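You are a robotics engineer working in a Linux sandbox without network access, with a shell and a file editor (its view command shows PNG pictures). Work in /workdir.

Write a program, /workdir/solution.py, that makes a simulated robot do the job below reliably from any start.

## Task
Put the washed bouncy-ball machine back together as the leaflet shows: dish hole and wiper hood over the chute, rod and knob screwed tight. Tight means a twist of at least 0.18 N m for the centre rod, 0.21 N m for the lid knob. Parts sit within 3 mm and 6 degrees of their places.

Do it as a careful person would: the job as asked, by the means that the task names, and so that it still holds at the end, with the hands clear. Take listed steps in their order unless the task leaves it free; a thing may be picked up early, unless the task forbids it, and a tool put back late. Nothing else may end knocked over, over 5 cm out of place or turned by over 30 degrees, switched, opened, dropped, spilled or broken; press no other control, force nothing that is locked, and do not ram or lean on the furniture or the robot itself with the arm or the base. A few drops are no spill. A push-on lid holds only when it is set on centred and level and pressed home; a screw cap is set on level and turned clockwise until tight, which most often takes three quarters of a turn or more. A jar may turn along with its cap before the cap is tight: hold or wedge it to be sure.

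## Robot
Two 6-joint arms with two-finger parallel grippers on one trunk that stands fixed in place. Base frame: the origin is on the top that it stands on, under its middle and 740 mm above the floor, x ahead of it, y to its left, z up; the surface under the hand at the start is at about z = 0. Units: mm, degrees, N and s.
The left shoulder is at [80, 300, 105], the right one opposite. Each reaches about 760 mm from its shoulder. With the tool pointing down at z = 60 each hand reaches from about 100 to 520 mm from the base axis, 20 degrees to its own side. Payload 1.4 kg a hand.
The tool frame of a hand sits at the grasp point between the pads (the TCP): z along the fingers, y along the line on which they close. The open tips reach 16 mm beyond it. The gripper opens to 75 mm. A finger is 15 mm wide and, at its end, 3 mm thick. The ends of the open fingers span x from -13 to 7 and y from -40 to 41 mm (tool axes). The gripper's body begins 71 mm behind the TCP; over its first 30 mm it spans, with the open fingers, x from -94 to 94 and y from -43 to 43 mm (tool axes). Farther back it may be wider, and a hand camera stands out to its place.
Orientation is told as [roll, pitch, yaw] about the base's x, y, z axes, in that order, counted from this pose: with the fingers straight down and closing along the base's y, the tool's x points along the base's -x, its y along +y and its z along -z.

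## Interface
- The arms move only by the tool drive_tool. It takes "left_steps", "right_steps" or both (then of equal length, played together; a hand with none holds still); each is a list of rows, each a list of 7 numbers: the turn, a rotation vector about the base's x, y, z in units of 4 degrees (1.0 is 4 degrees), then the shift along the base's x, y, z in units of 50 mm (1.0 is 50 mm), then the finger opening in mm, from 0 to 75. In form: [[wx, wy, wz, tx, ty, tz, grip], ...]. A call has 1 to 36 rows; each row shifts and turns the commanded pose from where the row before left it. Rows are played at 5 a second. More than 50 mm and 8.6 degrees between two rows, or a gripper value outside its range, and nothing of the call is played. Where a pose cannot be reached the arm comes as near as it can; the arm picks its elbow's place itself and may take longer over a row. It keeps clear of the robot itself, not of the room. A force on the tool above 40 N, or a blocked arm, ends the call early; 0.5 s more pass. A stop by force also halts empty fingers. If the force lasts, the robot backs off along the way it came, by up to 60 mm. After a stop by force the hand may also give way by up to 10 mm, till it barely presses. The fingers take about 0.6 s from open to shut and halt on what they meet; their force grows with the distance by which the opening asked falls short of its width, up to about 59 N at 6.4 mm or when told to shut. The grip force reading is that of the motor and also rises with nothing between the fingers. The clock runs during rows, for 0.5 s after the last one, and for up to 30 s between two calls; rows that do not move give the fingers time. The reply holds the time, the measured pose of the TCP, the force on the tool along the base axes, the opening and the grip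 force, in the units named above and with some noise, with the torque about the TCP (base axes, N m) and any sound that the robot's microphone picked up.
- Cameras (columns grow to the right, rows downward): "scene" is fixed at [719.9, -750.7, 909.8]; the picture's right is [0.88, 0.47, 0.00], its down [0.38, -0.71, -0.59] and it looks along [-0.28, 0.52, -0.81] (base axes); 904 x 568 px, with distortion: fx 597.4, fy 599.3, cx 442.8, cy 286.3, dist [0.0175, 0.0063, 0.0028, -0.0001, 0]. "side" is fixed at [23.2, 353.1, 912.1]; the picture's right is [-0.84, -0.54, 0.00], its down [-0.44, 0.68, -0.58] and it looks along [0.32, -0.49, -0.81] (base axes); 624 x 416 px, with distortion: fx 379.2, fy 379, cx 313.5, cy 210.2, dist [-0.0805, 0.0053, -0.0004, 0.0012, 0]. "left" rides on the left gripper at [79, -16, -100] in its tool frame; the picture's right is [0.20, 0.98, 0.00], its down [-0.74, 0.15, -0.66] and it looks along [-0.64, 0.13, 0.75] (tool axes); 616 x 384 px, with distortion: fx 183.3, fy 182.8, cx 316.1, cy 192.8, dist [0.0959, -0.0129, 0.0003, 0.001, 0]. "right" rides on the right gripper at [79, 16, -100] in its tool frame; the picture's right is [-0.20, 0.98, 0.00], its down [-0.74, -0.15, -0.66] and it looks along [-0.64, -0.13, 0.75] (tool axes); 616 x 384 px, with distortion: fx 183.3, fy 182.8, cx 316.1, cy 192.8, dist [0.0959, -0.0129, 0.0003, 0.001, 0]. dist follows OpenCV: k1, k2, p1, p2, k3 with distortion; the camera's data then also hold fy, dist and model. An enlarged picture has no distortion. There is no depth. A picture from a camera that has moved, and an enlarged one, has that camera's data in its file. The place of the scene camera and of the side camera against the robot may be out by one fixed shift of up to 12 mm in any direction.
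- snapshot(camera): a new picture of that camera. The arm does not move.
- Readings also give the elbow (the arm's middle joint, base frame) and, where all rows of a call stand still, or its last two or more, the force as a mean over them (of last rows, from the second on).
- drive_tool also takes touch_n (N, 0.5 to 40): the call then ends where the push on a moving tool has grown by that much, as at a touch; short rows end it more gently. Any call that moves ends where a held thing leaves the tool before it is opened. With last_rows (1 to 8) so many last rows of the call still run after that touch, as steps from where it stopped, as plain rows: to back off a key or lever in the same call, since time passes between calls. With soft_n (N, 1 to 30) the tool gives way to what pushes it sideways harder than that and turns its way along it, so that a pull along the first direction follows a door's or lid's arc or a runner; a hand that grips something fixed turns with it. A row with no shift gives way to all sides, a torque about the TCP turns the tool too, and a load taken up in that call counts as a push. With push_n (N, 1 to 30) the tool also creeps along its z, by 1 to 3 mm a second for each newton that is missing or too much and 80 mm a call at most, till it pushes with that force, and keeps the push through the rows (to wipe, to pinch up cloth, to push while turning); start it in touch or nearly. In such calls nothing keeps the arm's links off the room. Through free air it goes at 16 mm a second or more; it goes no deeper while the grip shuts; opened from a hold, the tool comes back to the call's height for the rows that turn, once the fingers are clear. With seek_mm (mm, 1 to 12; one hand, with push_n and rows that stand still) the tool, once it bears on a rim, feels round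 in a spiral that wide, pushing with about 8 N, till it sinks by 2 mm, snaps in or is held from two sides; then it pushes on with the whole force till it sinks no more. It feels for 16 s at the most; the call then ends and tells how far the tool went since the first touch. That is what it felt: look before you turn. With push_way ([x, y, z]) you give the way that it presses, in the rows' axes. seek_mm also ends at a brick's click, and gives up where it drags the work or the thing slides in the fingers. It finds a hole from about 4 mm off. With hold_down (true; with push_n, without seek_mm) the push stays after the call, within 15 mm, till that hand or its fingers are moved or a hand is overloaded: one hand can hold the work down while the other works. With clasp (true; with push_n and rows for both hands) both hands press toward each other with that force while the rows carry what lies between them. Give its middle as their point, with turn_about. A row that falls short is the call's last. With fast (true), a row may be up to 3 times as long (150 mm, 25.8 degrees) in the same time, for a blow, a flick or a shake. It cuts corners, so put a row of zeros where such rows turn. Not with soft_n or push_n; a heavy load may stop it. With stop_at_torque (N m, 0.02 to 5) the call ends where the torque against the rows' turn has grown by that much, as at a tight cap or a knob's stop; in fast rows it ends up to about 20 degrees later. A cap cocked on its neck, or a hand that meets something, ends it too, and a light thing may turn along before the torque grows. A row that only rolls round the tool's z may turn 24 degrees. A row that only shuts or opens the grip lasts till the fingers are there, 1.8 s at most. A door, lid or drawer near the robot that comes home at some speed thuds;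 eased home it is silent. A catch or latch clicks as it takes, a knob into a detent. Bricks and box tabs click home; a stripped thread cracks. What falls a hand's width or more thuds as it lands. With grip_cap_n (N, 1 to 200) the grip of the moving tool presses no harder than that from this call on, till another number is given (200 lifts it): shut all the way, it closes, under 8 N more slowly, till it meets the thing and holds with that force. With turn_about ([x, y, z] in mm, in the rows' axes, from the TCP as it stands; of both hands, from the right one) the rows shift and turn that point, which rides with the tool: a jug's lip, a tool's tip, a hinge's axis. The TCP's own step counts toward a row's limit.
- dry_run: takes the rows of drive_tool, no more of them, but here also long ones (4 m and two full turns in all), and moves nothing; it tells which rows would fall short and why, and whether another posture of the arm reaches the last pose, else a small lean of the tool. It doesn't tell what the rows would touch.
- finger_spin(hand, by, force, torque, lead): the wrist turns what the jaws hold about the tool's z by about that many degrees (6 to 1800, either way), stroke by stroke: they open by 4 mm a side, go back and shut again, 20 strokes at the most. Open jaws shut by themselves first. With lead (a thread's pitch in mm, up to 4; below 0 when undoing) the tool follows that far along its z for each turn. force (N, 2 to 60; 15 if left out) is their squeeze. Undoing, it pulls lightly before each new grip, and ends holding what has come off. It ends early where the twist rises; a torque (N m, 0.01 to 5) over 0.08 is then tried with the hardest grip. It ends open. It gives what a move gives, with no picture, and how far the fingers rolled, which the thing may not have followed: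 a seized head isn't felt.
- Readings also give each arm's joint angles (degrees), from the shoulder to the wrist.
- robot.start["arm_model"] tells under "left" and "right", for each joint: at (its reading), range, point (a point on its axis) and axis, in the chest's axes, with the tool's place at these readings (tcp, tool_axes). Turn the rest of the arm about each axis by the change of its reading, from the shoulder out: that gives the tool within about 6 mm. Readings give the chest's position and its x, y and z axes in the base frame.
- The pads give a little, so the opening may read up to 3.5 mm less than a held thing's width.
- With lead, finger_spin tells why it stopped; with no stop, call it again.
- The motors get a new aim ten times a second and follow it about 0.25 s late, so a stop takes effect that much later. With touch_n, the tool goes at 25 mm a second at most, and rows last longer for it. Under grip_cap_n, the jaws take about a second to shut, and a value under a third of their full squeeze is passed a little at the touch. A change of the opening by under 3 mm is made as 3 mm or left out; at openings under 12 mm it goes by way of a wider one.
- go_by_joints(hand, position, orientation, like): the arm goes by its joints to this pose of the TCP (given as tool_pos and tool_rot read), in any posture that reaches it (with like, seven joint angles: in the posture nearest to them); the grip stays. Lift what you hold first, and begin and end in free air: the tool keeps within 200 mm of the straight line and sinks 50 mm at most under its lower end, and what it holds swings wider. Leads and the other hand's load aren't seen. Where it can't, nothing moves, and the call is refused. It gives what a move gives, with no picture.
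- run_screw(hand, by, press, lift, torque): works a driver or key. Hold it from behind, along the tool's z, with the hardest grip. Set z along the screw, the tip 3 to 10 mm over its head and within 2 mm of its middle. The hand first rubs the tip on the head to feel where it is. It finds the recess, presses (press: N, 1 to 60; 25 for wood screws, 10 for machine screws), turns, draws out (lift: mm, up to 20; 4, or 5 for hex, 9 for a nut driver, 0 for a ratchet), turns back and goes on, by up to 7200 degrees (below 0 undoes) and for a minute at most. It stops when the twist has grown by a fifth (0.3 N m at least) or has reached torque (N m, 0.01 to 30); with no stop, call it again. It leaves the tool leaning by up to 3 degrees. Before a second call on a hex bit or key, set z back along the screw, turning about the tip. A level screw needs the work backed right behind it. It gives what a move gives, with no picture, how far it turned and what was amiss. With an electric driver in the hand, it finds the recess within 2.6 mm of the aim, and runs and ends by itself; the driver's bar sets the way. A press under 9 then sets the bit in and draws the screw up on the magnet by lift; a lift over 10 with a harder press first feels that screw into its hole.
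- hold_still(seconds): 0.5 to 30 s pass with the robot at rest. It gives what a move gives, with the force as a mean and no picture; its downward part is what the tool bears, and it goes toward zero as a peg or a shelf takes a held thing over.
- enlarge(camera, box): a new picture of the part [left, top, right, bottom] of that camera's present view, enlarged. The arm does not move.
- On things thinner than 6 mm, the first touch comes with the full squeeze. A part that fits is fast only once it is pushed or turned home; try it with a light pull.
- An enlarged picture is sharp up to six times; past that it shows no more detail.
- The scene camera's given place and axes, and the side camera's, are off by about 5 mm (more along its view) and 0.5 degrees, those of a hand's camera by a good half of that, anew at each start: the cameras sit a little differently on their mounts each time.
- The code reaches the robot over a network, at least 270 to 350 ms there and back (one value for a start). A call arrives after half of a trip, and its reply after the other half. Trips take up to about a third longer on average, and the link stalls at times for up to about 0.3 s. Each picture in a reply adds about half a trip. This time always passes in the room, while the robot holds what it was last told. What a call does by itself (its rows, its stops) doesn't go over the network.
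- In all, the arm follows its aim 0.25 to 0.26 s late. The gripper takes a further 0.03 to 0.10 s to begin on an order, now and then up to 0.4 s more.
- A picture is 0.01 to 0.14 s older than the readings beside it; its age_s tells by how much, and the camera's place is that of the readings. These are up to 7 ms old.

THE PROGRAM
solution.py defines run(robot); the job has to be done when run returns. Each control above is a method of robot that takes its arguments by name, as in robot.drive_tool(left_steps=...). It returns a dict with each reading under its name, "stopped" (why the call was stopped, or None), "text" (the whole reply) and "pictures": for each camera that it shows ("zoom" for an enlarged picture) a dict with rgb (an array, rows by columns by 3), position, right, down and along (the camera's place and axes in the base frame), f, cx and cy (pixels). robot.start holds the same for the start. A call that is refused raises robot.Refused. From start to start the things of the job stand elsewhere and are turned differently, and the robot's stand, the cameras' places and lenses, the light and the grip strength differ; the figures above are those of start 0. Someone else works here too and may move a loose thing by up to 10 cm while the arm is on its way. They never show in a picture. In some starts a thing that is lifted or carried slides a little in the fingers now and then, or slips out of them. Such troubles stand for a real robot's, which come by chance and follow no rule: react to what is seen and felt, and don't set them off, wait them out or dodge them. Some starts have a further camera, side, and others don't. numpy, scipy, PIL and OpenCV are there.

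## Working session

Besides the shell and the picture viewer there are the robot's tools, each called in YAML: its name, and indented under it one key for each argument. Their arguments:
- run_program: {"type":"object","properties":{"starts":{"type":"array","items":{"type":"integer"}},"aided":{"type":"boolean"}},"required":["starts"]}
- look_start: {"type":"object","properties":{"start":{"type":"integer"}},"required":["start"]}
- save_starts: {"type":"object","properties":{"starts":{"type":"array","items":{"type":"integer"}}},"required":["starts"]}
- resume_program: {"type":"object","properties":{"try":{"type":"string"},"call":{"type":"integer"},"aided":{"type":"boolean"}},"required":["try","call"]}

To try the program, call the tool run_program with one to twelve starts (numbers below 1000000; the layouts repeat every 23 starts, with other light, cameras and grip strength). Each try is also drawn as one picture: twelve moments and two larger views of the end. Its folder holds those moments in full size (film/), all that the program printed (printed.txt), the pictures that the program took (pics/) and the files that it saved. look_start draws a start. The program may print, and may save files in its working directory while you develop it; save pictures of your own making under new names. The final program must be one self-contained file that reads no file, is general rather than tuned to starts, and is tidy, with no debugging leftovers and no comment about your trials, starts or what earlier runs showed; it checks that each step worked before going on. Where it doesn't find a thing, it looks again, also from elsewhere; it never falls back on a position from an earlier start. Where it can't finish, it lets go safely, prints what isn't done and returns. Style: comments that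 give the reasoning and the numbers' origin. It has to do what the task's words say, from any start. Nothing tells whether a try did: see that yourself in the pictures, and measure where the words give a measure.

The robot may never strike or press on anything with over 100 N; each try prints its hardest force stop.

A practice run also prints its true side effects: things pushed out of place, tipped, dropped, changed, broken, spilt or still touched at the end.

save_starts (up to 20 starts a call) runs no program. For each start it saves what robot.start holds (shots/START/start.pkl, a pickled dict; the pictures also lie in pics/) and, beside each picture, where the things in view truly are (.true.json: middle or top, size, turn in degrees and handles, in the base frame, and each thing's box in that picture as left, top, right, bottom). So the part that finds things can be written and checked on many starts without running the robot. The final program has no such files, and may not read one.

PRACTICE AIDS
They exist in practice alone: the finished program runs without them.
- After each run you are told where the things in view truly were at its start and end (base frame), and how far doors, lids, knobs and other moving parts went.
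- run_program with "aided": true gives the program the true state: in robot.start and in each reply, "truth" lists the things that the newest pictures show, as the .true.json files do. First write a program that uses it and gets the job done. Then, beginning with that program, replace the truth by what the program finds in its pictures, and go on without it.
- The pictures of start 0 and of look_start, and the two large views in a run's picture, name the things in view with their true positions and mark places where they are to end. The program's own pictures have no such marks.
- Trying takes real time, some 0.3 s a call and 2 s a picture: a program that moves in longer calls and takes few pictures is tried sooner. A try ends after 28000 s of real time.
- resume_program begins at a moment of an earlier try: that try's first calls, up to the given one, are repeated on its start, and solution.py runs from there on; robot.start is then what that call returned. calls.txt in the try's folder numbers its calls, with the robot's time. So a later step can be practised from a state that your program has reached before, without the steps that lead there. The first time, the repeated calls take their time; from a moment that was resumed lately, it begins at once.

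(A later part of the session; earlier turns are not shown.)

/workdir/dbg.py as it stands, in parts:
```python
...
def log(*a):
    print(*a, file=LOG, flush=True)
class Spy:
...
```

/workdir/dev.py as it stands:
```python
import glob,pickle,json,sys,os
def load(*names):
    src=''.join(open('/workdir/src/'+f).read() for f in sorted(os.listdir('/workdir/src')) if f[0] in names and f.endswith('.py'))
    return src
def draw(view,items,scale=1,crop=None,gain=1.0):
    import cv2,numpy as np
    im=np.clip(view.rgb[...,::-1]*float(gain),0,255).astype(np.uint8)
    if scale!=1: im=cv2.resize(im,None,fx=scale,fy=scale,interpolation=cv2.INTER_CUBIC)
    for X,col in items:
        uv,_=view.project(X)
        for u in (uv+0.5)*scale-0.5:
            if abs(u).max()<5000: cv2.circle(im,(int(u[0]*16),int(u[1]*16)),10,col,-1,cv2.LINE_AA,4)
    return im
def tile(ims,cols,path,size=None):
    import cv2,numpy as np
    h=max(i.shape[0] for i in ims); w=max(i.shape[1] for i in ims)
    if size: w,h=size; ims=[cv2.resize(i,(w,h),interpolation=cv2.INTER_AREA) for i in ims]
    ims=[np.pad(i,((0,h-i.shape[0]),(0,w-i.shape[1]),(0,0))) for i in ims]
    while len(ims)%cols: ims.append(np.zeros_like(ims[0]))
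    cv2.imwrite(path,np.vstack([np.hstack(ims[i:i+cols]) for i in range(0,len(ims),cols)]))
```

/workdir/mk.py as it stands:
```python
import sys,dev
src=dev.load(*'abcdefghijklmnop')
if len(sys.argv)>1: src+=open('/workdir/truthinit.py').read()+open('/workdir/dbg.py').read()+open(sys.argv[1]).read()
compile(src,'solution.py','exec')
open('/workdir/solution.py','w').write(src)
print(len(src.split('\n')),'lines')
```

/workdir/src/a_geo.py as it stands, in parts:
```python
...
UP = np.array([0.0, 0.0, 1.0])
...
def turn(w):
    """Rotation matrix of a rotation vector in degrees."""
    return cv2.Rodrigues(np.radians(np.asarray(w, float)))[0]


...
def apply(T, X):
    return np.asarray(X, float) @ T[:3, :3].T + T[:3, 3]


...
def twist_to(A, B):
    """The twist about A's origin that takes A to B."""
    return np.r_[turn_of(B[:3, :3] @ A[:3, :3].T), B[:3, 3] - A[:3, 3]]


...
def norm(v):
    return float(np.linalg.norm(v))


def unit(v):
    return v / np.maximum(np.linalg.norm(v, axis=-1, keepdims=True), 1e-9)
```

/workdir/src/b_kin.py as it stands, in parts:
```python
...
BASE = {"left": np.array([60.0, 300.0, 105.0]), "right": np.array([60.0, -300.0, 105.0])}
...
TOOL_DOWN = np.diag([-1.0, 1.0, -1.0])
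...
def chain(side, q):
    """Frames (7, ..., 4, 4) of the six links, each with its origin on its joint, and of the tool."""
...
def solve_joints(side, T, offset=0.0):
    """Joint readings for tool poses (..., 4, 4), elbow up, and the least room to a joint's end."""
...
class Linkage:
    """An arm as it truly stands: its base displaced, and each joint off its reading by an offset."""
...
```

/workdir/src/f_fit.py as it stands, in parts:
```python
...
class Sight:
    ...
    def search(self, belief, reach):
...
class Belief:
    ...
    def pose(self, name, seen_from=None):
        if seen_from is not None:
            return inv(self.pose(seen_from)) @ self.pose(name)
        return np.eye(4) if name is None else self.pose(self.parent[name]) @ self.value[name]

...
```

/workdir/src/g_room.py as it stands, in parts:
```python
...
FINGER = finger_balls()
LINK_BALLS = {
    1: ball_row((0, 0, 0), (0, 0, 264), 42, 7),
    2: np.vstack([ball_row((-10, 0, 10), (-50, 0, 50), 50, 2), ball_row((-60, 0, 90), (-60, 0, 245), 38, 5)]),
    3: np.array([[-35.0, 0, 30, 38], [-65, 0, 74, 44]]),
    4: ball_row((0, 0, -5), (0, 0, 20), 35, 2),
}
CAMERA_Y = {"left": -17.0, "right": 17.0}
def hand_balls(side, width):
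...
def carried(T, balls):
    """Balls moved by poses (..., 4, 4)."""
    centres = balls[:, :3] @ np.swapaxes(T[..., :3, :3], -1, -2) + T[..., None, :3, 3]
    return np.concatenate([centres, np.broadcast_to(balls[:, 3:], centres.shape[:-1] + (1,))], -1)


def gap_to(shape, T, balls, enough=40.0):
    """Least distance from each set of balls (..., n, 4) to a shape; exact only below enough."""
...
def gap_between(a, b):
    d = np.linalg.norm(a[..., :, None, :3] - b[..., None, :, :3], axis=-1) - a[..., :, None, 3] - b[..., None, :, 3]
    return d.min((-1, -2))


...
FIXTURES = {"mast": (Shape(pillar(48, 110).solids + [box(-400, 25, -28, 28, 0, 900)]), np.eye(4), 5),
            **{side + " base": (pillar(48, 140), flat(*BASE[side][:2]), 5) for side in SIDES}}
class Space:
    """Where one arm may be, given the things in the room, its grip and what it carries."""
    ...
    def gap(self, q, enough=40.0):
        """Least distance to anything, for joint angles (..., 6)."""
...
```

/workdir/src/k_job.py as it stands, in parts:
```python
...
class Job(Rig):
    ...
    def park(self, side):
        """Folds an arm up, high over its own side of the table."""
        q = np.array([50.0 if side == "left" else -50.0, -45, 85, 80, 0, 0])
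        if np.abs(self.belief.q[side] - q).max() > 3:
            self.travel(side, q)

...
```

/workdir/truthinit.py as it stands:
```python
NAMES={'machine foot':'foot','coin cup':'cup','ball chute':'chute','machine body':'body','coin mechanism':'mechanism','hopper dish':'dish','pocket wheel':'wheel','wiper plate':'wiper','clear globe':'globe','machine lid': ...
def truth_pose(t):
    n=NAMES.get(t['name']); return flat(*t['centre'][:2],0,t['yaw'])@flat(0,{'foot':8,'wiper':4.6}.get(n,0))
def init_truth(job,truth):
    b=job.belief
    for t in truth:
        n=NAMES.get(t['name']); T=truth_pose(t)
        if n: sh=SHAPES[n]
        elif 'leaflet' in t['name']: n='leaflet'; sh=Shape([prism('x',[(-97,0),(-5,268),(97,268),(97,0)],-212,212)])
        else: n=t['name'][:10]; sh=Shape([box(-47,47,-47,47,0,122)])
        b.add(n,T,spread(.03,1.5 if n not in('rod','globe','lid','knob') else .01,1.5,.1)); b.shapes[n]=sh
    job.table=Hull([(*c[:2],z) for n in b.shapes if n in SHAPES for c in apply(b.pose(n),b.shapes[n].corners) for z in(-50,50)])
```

```bash
cd /workdir; cut -c1-330 runs/012_start5/log.txt | head -60
```

```text
>> plan #111 dish
   leg left lean 40 low 13 cost 2.1 goal [299.79 -91.28 105.01]
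>> park #111 right
  #112 t263 drive_tool r rows=29  pos [143.0, -404.0, 360.8] F [-0.1, 0.4, -0.8] M [-0.03, -0.02, -0.11] w 19.6  
     TEXT right joints allow a turn about the tool's z of: [0.0, 0.0]
>> pick #112 dish 
  #113 t269 drive_tool l rows=25  pos [196.7, 176.9, 92.9] F [-0.5, 0.4, 1.0] M [0.04, -0.01, 0.01] w 27.2  
     TEXT left joints allow a turn about the tool's z of: [0.0, -100.0]
 see #114 ['left'] 0.1s dish 0.79 err[ 0.2  0.2 -0. ] yaw0.5 tilt0.0/0.0
  #115 t272 drive_tool l rows=10  pos [198.2, 176.2, 65.9] F [1.0, 0.5, 0.4] M [0.03, 0.02, -0.05] w 27.2  
     TEXT left joints allow a turn about the tool's z of: [0.0, -100.0]
 see #116 ['left'] 0.1s dish 0.75 err[-0.1  0.1 -0. ] yaw0.2 tilt0.0/0.0
  #117 t275 drive_tool l rows=10  pos [196.3, 176.3, 46.3] F [0.1, 0.8, 1.0] M [-0.01, 0.03, -0.01] w 27.2  
     TEXT left hand out of reach, approached as far as the arm can: row 6 (row 6: the arm would meet the robot's body; short by 5.0 mm and 0.0 degrees) | left joints allow a turn about the tool's z of: [0.0, -90.0]
 see #118 ['left'] 0.1s dish 0.76 err[-0.1  0.1 -0. ] yaw0.3 tilt0.0/0.0
  #119 t277 drive_tool l rows=7  pos [197.0, 176.0, 46.6] F [0.1, -0.2, 0.8] M [0.01, 0.02, -0.02] w 27.2  
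     TEXT left hand out of reach, approached as far as the arm can: row 3 (row 3: the arm would meet the robot's body; short by 3.0 mm and 0.0 degrees) | left joints allow a turn about the tool's z of: [0.0, -90.0]
 see #120 ['left'] 0.0s dish 0.75 err[-0.1  0.  -0. ] yaw0.3 tilt0.0/0.0
  #121 t279 drive_tool l rows=4  pos [197.0, 175.7, 45.8] F [1.2, 0.3, 1.0] M [0.01, 0.06, -0.05] w 27.2  
     TEXT left joints allow a turn about the tool's z of: [0.0, -90.0]
 see #122 ['left'] 0.1s dish 0.75 err[-0.1  0.  -0. ] yaw0.3 tilt0.0/0.0
  #123 t281 drive_tool l rows=4  pos [197.0, 175.7, 45.8] F [-0.5, 1.1, 1.8] M [0.05, 0.04, -0.04] w 27.2  
     TEXT left joints allow a turn about the tool's z of: [0.0, -90.0]
 see #124 ['left'] 0.0s dish 0.75 err[-0.1 -0.  -0. ] yaw0.3 tilt0.0/0.0
  #125 t283 drive_tool l rows=3  pos [197.2, 175.8, 46.0] F [0.3, 0.5, 1.7] M [0.06, 0.15, -0.01] w 2.4  
     TEXT left joints allow a turn about the tool's z of: [0.0, -90.0]
Traceback (most recent call last):
  File "solution.py", line 1480, in run
    job.install(PARTS['dish'])
    ~~~~~~~~~~~^^^^^^^^^^^^^^^
  File "solution.py", line 1347, in install
    self.pick(part, leg)
    ~~~~~~~~~^^^^^^^^^^^
  File "solution.py", line 1429, in g
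    r = f(self, *a, **k)
  File "solution.py", line 1288, in pick
    raise Trouble("missed the " + name)
<run_path>.Trouble: missed the dish

t: 283.4
left_tool_pos: [197.2, 175.8, 46.0]
left_tool_rot: [0.6, -40.0, -24.9]
left_force: [0.3, 0.5, 1.7]
left_mean force: [-0.02, 0.51, 1.39]
left_wrist_torque: [0.06, 0.15, -0.01]
left_width: 2.4
left_grasp_force: 56.0
left_joint angles: [53.6, -48.4, 0.0, 156.4, 35.8, 108.5, 22.9]
left_elbow: [-45.1, 442.9, 280.0]
right_tool_pos: [145.1, -401.2, 359.9]
right_tool_rot: [-0.2, -59.7, -49.7]
right_force: [-0.5, -0.9, 0.3]
right_mean force: [-0.33, -0.77, -0.18]
right_wrist_torque: [-0.01, 0.02, 0.07]
right_width: 19.6
right_grasp_force: 0.0
right_joint angles: [-50.0, -44.6, 0.0, 84.7, 80.1, 89.9, -0.2]
right_elbow: [-46.1, -173.1, 293.1]
left joints allow a turn about the tool's z of: [0.0, -90.0]
chest position: [-0.0, -0.0, 104.8]
```

```bash
cd /workdir; tail -5 runs/012_start5/log.txt | cut -c1-600
cat > prog_dry.py <<'EOF'

def run(robot):
    job = Job(Spy(robot)); init_truth(job, robot.start['truth'])
    job.park('left'); job.park('right')
    rng = np.random.default_rng(int(abs(robot.start['truth'][0]['centre'][0])))
    out = []
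    side = 'right' if len(robot.start['truth']) and robot.start['truth'][0]['centre'][1] < -100 else 'left'
    sp = Space(Linkage(side), {}, 40)
    while len(out) < 700:
        r, a = rng.uniform(60, 330), rng.uniform(-150, 150)
        p = BASE[side] * [1, 1, 0] + [r * np.cos(np.radians(a)), r * np.sin(np.radians(a)), rng.uniform(15, 260)]
        T = pose(turn(UP * rng.uniform(0, 360)) @ turn([0, -rng.uniform(-30, 60), 0]) @ TOOL_DOWN, p)
        q, room = solve_joints(side, T)
        if room < 2: continue
        g = sp.gap(q, 100)[0]
        hand = carried(chain(side, q)[6], sp.hand)
        if not -15 < g < 60 or (hand[:, 2] - hand[:, 3]).min() < g + 0.1: continue
        q0 = job.belief.q[side]
        way = [job.aim[side]] + list(chain(side, np.linspace(q0, q, 7)[1:])[6])
        rows = [[*map(float, twist_to(A, B) / [4, 4, 4, 50, 50, 50]), 40.] for A, B in zip(way, way[1:])]
        try: t = robot.dry_run(**{side + '_steps': rows})['text']
        except robot.Refused as e: t = 'REF ' + str(e)
        out.append((side, q, g, t))
    pickle.dump(out, open('dry.pkl', 'wb'))
EOF
python3 mk.py prog_dry.py
```

```text
chest position: [-0.0, -0.0, 104.8]
chest axes: [[1.0, 0.0, 0.0], [0.0, 1.0, 0.0], [0.0, 0.0, 1.0]]
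  #126 t283 dry_run l rows=1  pos None F None M None w None  
     TEXT left hand would fall short: row 1 (row 1: the arm would meet the robot's body; short by 15.0 mm and 0.0 degrees; no clear posture reaches the last pose from here; it does with the tool turned by [6.0, 14.0, 0.0] degrees about the base axes)
left hand would fall short: row 1 (row 1: the arm would meet the robot's body; short by 15.0 mm and 0.0 degrees; no clear posture reaches the last pose from here; it does with the tool turned by [6.0, 14.0, 0.0] degrees about the base axes)
1499 lines
```

run_program:
  starts: [5,11]
  aided: true

```text
start 5: the program ran to its end; ended at 228 s after 702 calls; force stops 0; side effects: none; picture: runs/013_start5/film.png
truly, at the start (base frame, mm): machine foot middle [298.0, -83.0, 82.0], turned -179.0 degrees; coin cup middle [180.0, -179.0, 18.0], turned -22.0 degrees; ball chute middle [437.0, 145.0, 17.0], turned -107.0 degrees; machine body middle [601.0, -53.0, 50.0], turned -131.0 degrees; coin mechanism middle [449.0, -106.0, 27.0], turned -130.0 degrees; hopper dish middle [182.0, 123.0, 19.0], turned 180.0 degrees; pocket wheel middle [222.0, -358.0, 12.0], turned -154.0 degrees; wiper plate middle [441.0, -219.0, 12.0], turned 159.0 degrees; clear globe middle [333.0, -604.0, 50.0], turned -156.0 degrees; machine lid middle [83.0, -545.0, 16.0], turned 23.0 degrees; centre rod middle [482.0, -415.0, 58.0], turned -52.0 degrees; lid knob middle [505.0, -354.0, 10.0], turned 169.0 degrees; sealed jar of bouncy balls middle [670.0, 180.0, 61.0], turned -90.0 degrees; ball machine leaflet middle [657.0, -487.0, 133.0], turned -91.0 degrees; red tape gun middle [229.0, 654.0, 29.0], turned 10.0 degrees
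truly, at the end (base frame, mm): machine foot middle [298.0, -83.0, 82.0], turned -179.0 degrees; coin cup middle [180.0, -179.0, 18.0], turned -22.0 degrees; ball chute middle [437.0, 145.0, 17.0], turned -107.0 degrees; machine body middle [601.0, -53.0, 50.0], turned -131.0 degrees; coin mechanism middle [449.0, -106.0, 27.0], turned -130.0 degrees; hopper dish middle [182.0, 123.0, 19.0], turned 180.0 degrees; pocket wheel middle [222.0, -358.0, 12.0], turned -154.0 degrees; wiper plate middle [441.0, -219.0, 12.0], turned 159.0 degrees; clear globe middle [333.0, -604.0, 50.0], turned -156.0 degrees; machine lid middle [83.0, -545.0, 16.0], turned 23.0 degrees; centre rod middle [482.0, -415.0, 58.0], turned -52.0 degrees; lid knob middle [505.0, -354.0, 10.0], turned 169.0 degrees; red tape gun middle [229.0, 654.0, 29.0], turned 10.0 degrees

start 11: the program ran to its end; ended at 258 s after 702 calls; force stops 0; side effects: none; picture: runs/013_start11/film.png
truly, at the start (base frame, mm): machine foot middle [312.0, -179.0, 82.0], turned 20.0 degrees; coin cup middle [139.0, -109.0, 18.0], turned 62.0 degrees; ball chute middle [336.0, 70.0, 17.0], turned 14.0 degrees; machine body middle [490.0, 75.0, 50.0], turned -130.0 degrees; coin mechanism middle [529.0, -101.0, 27.0], turned 2.0 degrees; hopper dish middle [154.0, 110.0, 19.0], turned 61.0 degrees; pocket wheel middle [258.0, -413.0, 12.0], turned -96.0 degrees; wiper plate middle [457.0, -612.0, 12.0], turned 83.0 degrees; clear globe middle [329.0, -643.0, 50.0], turned -6.0 degrees; machine lid middle [147.0, -572.0, 16.0], turned 88.0 degrees; centre rod middle [461.0, -492.0, 58.0], turned -110.0 degrees; lid knob middle [387.0, -356.0, 10.0], turned -178.0 degrees; sealed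 jar of bouncy balls middle [670.0, 180.0, 61.0], turned -90.0 degrees; ball machine leaflet middle [657.0, -502.0, 133.0], turned -90.0 degrees; red tape gun middle [229.0, 654.0, 29.0], turned 10.0 degrees
truly, at the end (base frame, mm): machine foot middle [312.0, -179.0, 82.0], turned 20.0 degrees; coin cup middle [139.0, -109.0, 18.0], turned 62.0 degrees; ball chute middle [336.0, 70.0, 17.0], turned 14.0 degrees; machine body middle [490.0, 75.0, 50.0], turned -130.0 degrees; coin mechanism middle [529.0, -101.0, 27.0], turned 2.0 degrees; hopper dish middle [154.0, 110.0, 19.0], turned 61.0 degrees; pocket wheel middle [258.0, -413.0, 12.0], turned -96.0 degrees; wiper plate middle [457.0, -612.0, 12.0], turned 83.0 degrees; clear globe middle [329.0, -643.0, 50.0], turned -6.0 degrees; machine lid middle [147.0, -572.0, 16.0], turned 88.0 degrees; centre rod middle [461.0, -492.0, 58.0], turned -110.0 degrees; lid knob middle [387.0, -356.0, 10.0], turned -178.0 degrees; red tape gun middle [229.0, 654.0, 29.0], turned 10.0 degrees
```

```bash
cd /workdir; cat > /tmp/t.py <<'EOF'
import dev,pickle,re,collections
exec(dev.load(*'abcdefg'))
np.set_printoptions(precision=0,suppress=True,linewidth=200)
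D=pickle.load(open('runs/013_start5/dry.pkl','rb'))+pickle.load(open('runs/013_start11/dry.pkl','rb'))
print(collections.Counter(re.sub(r'[-\d.]+','#',t)[:150] for *_,t in D).most_common(12))
rows=[]
for side,q,g,t in D:
    bad='fall short' in t
    last=bool(re.search(r'rows? [\d, to-]*6',t.split('(')[0])) or 'last pose' in t
    fr=chain(side,q); hand=carried(fr[6],hand_balls(side,40)); links={k:carried(fr[k],b) for k,b in LINK_BALLS.items()}
    wrist=np.vstack([hand,links[3],links[4]]); whole=np.vstack([wrist,links[1],links[2]])
    mast=gap_to(*FIXTURES['mast'][:2],whole,200); base=gap_to(*FIXTURES[side+' base'][:2],wrist,200)
    own=gap_between(hand[2*len(FINGER):],np.vstack([links[1],links[2][:5]]))
    rows.append((bad,last,g,mast,base,own,*q))
R=np.array(rows,float)
for lo in range(-15,60,5):
    m=(R[:,2]>=lo)&(R[:,2]<lo+5); print(lo,m.sum(),R[m,0].sum(),R[m,1].sum())
print(R[(R[:,1]>0)&(R[:,2]>3)][:60,2:])
EOF
python3 - < /tmp/t.py
```

```text
[('every row is in reach', 943), ("right hand would fall short: row # (row #: the arm would meet the robot's body; short by # mm and # degrees; no clear posture reaches the last pose fr", 157), ("left hand would fall short: row # (row #: the arm would meet the robot's body; short by # mm and # degrees; no clear posture reaches the last pose fro", 145), ("right hand would fall short: row #, # (row #: the arm would meet the robot's body; short by # mm and # degrees; another posture of the arm reaches the", 40), ("left hand would fall short: row #, # (row #: the arm would meet the robot's body; short by # mm and # degrees; another posture of the arm reaches the ", 38), ("right hand would fall short: row #, # (row #: the arm would meet the robot's body; short by # mm and # degrees; no clear posture reaches the last pose",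 30), ("left hand would fall short: row #, # (row #: the arm would meet the robot's body; short by # mm and # degrees; no clear posture reaches the last pose ", 29), ("right hand would fall short: row # (row #: the arm would meet the robot's body; short by # mm and # degrees; another posture of the arm reaches the la", 9), ("left hand would fall short: row # (row #: the arm would meet the robot's body; short by # mm and # degrees; another posture of the arm reaches the las", 7), ('left hand would fall short: row #, # (row #: the arm would meet the other arm; short by # mm and # degrees; another posture of the arm reaches the las', 2)]
-15 110 94.0 94.0
-10 103 70.0 70.0
-5 97 73.0 73.0
0 103 54.0 54.0
5 107 48.0 48.0
10 92 38.0 38.0
15 95 27.0 27.0
20 114 21.0 21.0
25 99 9.0 9.0
30 102 7.0 7.0
35 91 4.0 4.0
40 70 3.0 3.0
45 69 4.0 4.0
50 83 4.0 4.0
55 65 1.0 1.0
[[  29.   34.   68.   38. -138.   -2.  120.   85.  -13.   27.]
 [  20.  142.   25.   15.   32.  -43.  150.   63.  -34.  -72.]
 [  16.   21.  189.   71. -149.   10.  105.   79.  -35. -114.]
 [  11.   82.   16.    5. -149.  -37.  145.   74.  -25.   86.]
 [   3.   84.    8.    8.  -46.  -50.  158.   55.   44.   67.]
 [  10.   68.   15.    3.  101.  -45.  154.   62.  -32.  -74.]
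 [   4.   97.    9.    1.  -57.  -23.  146.   73.  -16.   45.]
 [   6.   68.   11.   -2.  -47.  -55.  149.   41.   40.   33.]
 [   9.  168.   14.   -1.   62.  -20.  134.   63.    1.   18.]
 [  12.  103.   17.   27.  -50.  -12.  138.   74.    9.  -23.]
 [  50.   55.  166.   81. -152.  -11.  109.   70.  -29.  -66.]
 [   5.   45.   11.   -5.   56.  -65.  136.   66.   -9.   -9.]
 [  37.   42.  145.   88. -147.  -14.  121.   62.  -29.  -66.]
 [   4.   64.    9.   -5. -103.  -39.  151.   67.    4.   85.]
 [   6.   11.  204.   74. -152.    7.  106.   71.  -49.  -96.]
 [  27.  166.   32.   19.   13.  -30.  147.   67.   21.  -79.]
 [   4.  201.   17.   -6.   68.  -11.  134.   66.   -1.    4.]
 [  17.  185.   22.   23.   16.  -39.  144.   65.   13.   52.]
 [   9.   74.   14.   -1.   50.  -57.  135.   60.   -2.   -2.]
 [  14.   62.   19.    6. -111.  -37.  148.   68.    6.  -96.]
 [  16.  190.   21.   38.    3.  -39.  133.   81.   16.   74.]
 [  30.   35.  162.  104. -150.   -5.  125.   40.  -20.  -42.]
 [  13.  145.   18.    9.  142.  -37.  145.   71.    1.  -79.]
 [   4.   76.    9.    8.  114.  -45.  147.   62.   22.   51.]
 [  11.   16.  112.   99. -139.  -22.  141.   26.  -24.  -30.]
 [   4.    9.  200.   81. -150.   29.   94.   72.  -21.   54.]
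 [  13.  105.   18.    5.  129.  -43.  145.   37.   17.   19.]
 [   5.   89.   10.   26.   66.  -41.  135.   85.  -14.   96.]
 [   5.  135.   10.   34.  -34.  -41.  133.   82.   -7.  -50.]
 [   6.   60.   11.    1. -110.  -38.  149.   65.   -4.  -44.]
 [  15.   20.  200.   66. -139.   -3.   83.   86.   31.   63.]
 [  42.   47.  180.   90. -155.  -15.  110.   55.  -41.  -50.]
 [  10.   15.  171.   81. -139.   -5.  103.   73.   -9.  -44.]
 [   5.  107.   10.   -1.   49.  -44.  149.   69.  -26.  -76.]
 [  19.   55.   24.   18.  -72.  -13.  142.   72.   17.  -38.]
 [  24.   29.  114.   95. -141.  -21.  117.   56.  -17.  -28.]
 [  15.   87.   20.   16. -136.  -28.  142.   70.   -3.   38.]
 [   5.   63.   10.   -3. -117.  -36.  143.   71.    1.   30.]
 [   6.  194.   11.    7.  -11.  -26.  137.   78.    3.  -16.]
 [  30.   96.   35.   27.  -34.  -32.  141.   73.  -25.  -96.]
 [   8.  134.   13.   25.   99.  -26.  136.   81.  -10.   43.]
 [  13.  162.   18.   16.   31.  -35.  142.   75.   -7. -111.]
 [  10.   41.   15.    4. -136.   -6.  136.   61.   -4.   20.]
 [  10.   85.   15.    3.   67.  -42.  146.   36.    2.    2.]
 [  18.  205.   23.   28.  103.   -8.  138.   74.   13.  -27.]
 [   9.  200.   15.   -1.   -6.  -43.  135.   60.   -0.   -1.]
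 [  18.  137.   23.   10.   54.  -31.  149.   64.    7.  -69.]
 [  13.   39.   29.    3. -137.   -5.  130.   69.   -2.   10.]
 [  13.  169.   18.    6.   27.  -35.  148.   69.   -8. -105.]
 [  13.  205.   18.    7.   51.   -6.  140.   64.  -10.   27.]
 [  23.   28.  159.   99. -146.    2.  112.   50.   16.   44.]
 [   8.   56.   14.   -2. -135.   -9.  140.   67.   -8.   23.]
 [  12.   17.   20.   11.  -88.  -17.  147.   67.   18.  -46.]
 [  15.  155.   20.    8.   20.  -32.  147.   73.   27.  -72.]
 [   7.   61.   12.    7. -141.  -44.  144.   70.  -23.  113.]
 [   5.  134.   10.   24.  131.  -34.  137.   81.    6.  -56.]
 [  16.  157.   21.   37.   35.  -33.  133.   80.    0.  -57.]
 [  48.  126.   53.   46.  107.  -29.  138.   66.   12.   68.]
 [  10.  145.   15.   32.  145.  -39.  134.   85.   14.   89.]
 [  11.   50.   16.   30. -128.  -61.  167.   22.  -16.  -12.]]
```

```bash
cd /workdir; cat > /tmp/t.py <<'EOF'
import dev,pickle,re,collections
exec(dev.load(*'abcdefg'))
from scipy.optimize import minimize
np.set_printoptions(precision=1,suppress=True,linewidth=200)
D=pickle.load(open('runs/013_start5/dry.pkl','rb'))+pickle.load(open('runs/013_start11/dry.pkl','rb'))
F=[];y=[];M=[]
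def seg(P,a,b):
    t=np.clip(((P-a)@(b-a))/((b-a)@(b-a)),0,1); return np.linalg.norm(P-a-t[:,None]*(b-a),axis=1)
for side,q,g,t in D:
    if 'other arm' in t: continue
    fr=chain(side,q); cy=CAMERA_Y[side]
    hand=carried(fr[6],hand_balls(side,40)); links={k:carried(fr[k],b) for k,b in LINK_BALLS.items()}
    whole=np.vstack([hand,*links.values()])
    mast=gap_to(*FIXTURES['mast'][:2],whole,200)
    P=np.vstack([apply(fr[6],[[86,cy,-109],[40,cy,-115],[0,0,0],[-5,0,-40],[-44,0,-74],[-80,0,-74],[-44,0,-120],[0,40,-60],[0,-40,-60]]),fr[4][:3,3][None],fr[3][:3,3][None]])
    b=BASE[side]
    F.append(np.r_[seg(P,b*[1,1,0],b),seg(P,fr[1][:3,3],fr[2][:3,3]),seg(P[:2],apply(fr[2],(-60,0,50)),fr[3][:3,3])]); y.append('fall short' in t); M.append(mast)
F,y,M=map(np.array,(F,y,M))
m=M>60; print(m.sum(),y[m].sum())
r=F[m&~y].min(0); print(r.reshape(-1)[:11]);print(r[11:22],r[22:])
cover=(F[m&y]<r); print(cover.sum(0)); print('unexplained',(~cover.any(1)).sum())
for extra in (3,6,10,15): 
    c=(F[m]<r+extra).any(1); print(extra,(y[m]&~c).sum(),(~y[m]&c).sum())
# greedy
left=np.ones(len(cover),bool)
for _ in range(6):
    k=cover[left].sum(0).argmax(); print(k,r[k],cover[left,k].sum()); left&=~cover[:,k]
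c=(F<r+6).any(1); print('mast ok',np.sort(M[~y&~c])[:20]); print('mast bad',np.sort(M[y&~c]))
EOF
python3 - < /tmp/t.py
```

```text
873 313
[ 72.3  88.6  75.8  74.7 116.  125.  128.5  72.7  64.4 137.2 128.5]
[ 50.1  70.   56.6  56.8 103.7 108.2 115.3  61.1  56.2 119.7 113. ] [140.5 126.4]
[ 50  46  31  12  90  63  83  46  40  37   2  51  45  11   9 118  62  97  53  56  36   1   1   1]
unexplained 73
3 50 33
6 31 63
10 19 111
15 7 203
15 103.66325046174742 118
11 50.07603132411549 47
0 72.30667934286598 23
18 61.10535118175089 15
19 56.236323116714594 14
5 125.02217064154856 8
mast ok [-9.7 -9.5 -9.4 -9.2 -9.2 -9.1 -9.  -8.8 -7.2 -6.5 -6.5 -5.6 -5.5 -5.5 -5.2 -5.  -4.9 -4.7 -4.6 -4.6]
mast bad [-10.   -9.8  -9.8  -9.6  -9.4  -8.5  -8.4  -8.1  -7.8  -7.6  -7.5  -7.5  -7.4  -6.8  -6.8  -6.4  -6.3  -5.8  -5.1  -5.1  -5.   -4.9  -3.8  -3.5  -3.3  -3.1  -2.4  -2.2  -1.4  -0.6  -0.5   0.6   0.7
   0.8   0.9   1.7   2.4   2.5   2.7   3.5   3.6   4.    4.3   5.2   6.1   6.5   7.9   8.1   8.6   8.8   9.3   9.7  10.   10.2  10.6  10.6  10.9  13.1  13.7  15.   16.3  16.3  17.4  19.7  20.2  20.3
  21.2  22.2  22.3  23.9  24.3  25.6  27.   27.1  27.9  28.   29.   29.   29.3  34.6  35.   36.8  37.4  38.8  38.9  39.8  40.1  40.5  40.5  41.9  44.6  46.5  46.6  47.5  48.7  51.5  52.6  52.9  54.5
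  55.4  55.7  58.7  61.1  72.6  75.7  76.7  78.4  85.3  95.6 105.5 108.8 120.8 120.8 123.9 126.1 133.5 134.7 140.9 143.5 144.9 157.2 159.8 167.5 167.6 170.  170.8 171.9 179.  184.9 189.8 204.  204.7
 229.9]
```

```bash
cd /workdir; cat > /tmp/t.py <<'EOF'
import dev,pickle,re,collections
exec(dev.load(*'abcdefg'))
from scipy.optimize import minimize
np.set_printoptions(precision=1,suppress=True,linewidth=200)
D=pickle.load(open('runs/013_start5/dry.pkl','rb'))+pickle.load(open('runs/013_start11/dry.pkl','rb'))
D=[d for d in D if 'other arm' not in d[3] and 'another posture' not in d[3]]
FR=np.array([chain(s,q) for s,q,g,t in D]); sg=np.array([1. if d[0]=='right' else -1 for d in D]); y=np.array(['fall short' in d[3] for d in D])
B=np.array([BASE[d[0]] for d in D])
def seg(P,a,b):
    a,b=a[:,None],b[:,None]; t=np.clip(((P-a)*(b-a)).sum(-1)/((b-a)**2).sum(-1),0,1); return np.linalg.norm(P-a-t[...,None]*(b-a),axis=-1)
def parts(x):
    S=x[:20].reshape(5,4); loc=S[None,:,:3]*np.c_[sg*0+1,sg,sg*0+1][:,None]
    P=np.einsum('nij,nkj->nki',FR[:,6,:3,:3],loc)+FR[:,6,None,:3,3]
    h,rb,ru,mx,rm,e0,e1=x[20:27]
    sh,el=FR[:,1,:3,3],FR[:,2,:3,3]; u=unit(el-sh)
    d=np.stack([seg(P,B*[1,1,0],B*[1,1,0]+UP*h)-rb,seg(P,sh+u*e0,el+u*e1)-ru,seg(P,B*0+[mx,0,0],B*0+[mx,0,900])-rm],1)-S[:,3]
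    return d
def loss(x):
    d=parts(x).reshape(len(y),-1); m=-2*np.log(np.exp(-d/2).sum(1))
    z=np.where(y,m,-m)/3
    return np.log1p(np.logaddexp(0,z)).sum()+1e-4*((x-x0)**2).sum()
x0=np.array([86,17,-109,25, -44,0,-74,65, -44,0,-130,50, 0,0,-20,35, 0,0,-70,45, 120,55,40,0,70,0,0.])
x=minimize(loss,x0,method='L-BFGS-B',options=dict(maxiter=300)).x
print(x[:20].reshape(5,4),x[20:]); d=parts(x); m=d.min((1,2))
print('errors',(y&(m>0)).sum(),(~y&(m<0)).sum(),len(y)); print(np.sort(m[y])[-30:]); print(np.sort(m[~y])[:30])
print(collections.Counter([np.unravel_index(a.argmin(),a.shape) for a in d[y]]).items())
EOF
python3 - < /tmp/t.py | sed 's/np.int64//g'
```

```text
[[  80.4   16.9 -119.9   20.1]
 [  -4.5  -43.4  -11.9   16.4]
 [ -53.5    0.5  -97.    77.8]
 [   1.2   38.4   -9.9   15. ]
 [ -10.3   32.5  -67.6   36.2]] [109.4  56.2  41.9 -20.9  12.3  -4.7  -0. ]
errors 37 18 1304
[ 2.1  2.2  2.5  2.9  3.   3.7  4.1  4.4  4.9  5.5  5.7  6.   6.2  6.5  6.7  7.2  8.   8.1  9.  12.5 15.4 16.  16.7 18.9 20.1 21.  29.6 30.3 33.  43.6]
[-4.3 -4.3 -3.1 -2.8 -2.5 -2.2 -1.9 -1.9 -1.8 -1.7 -1.5 -1.4 -1.4 -0.7 -0.4 -0.4 -0.3 -0.2  0.   0.2  0.3  0.4  0.5  0.6  0.6  0.7  1.2  1.3  1.3  1.4]
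dict_items([(((0), (0)), 32), (((1), (2)), 75), (((1), (0)), 85), (((0), (3)), 5), (((1), (4)), 48), (((0), (1)), 27), (((2), (2)), 6), (((1), (3)), 22), (((0), (2)), 22), (((1), (1)), 27), (((0), (4)), 9), (((2), (3)), 1), (((2), (4)), 2)])
```

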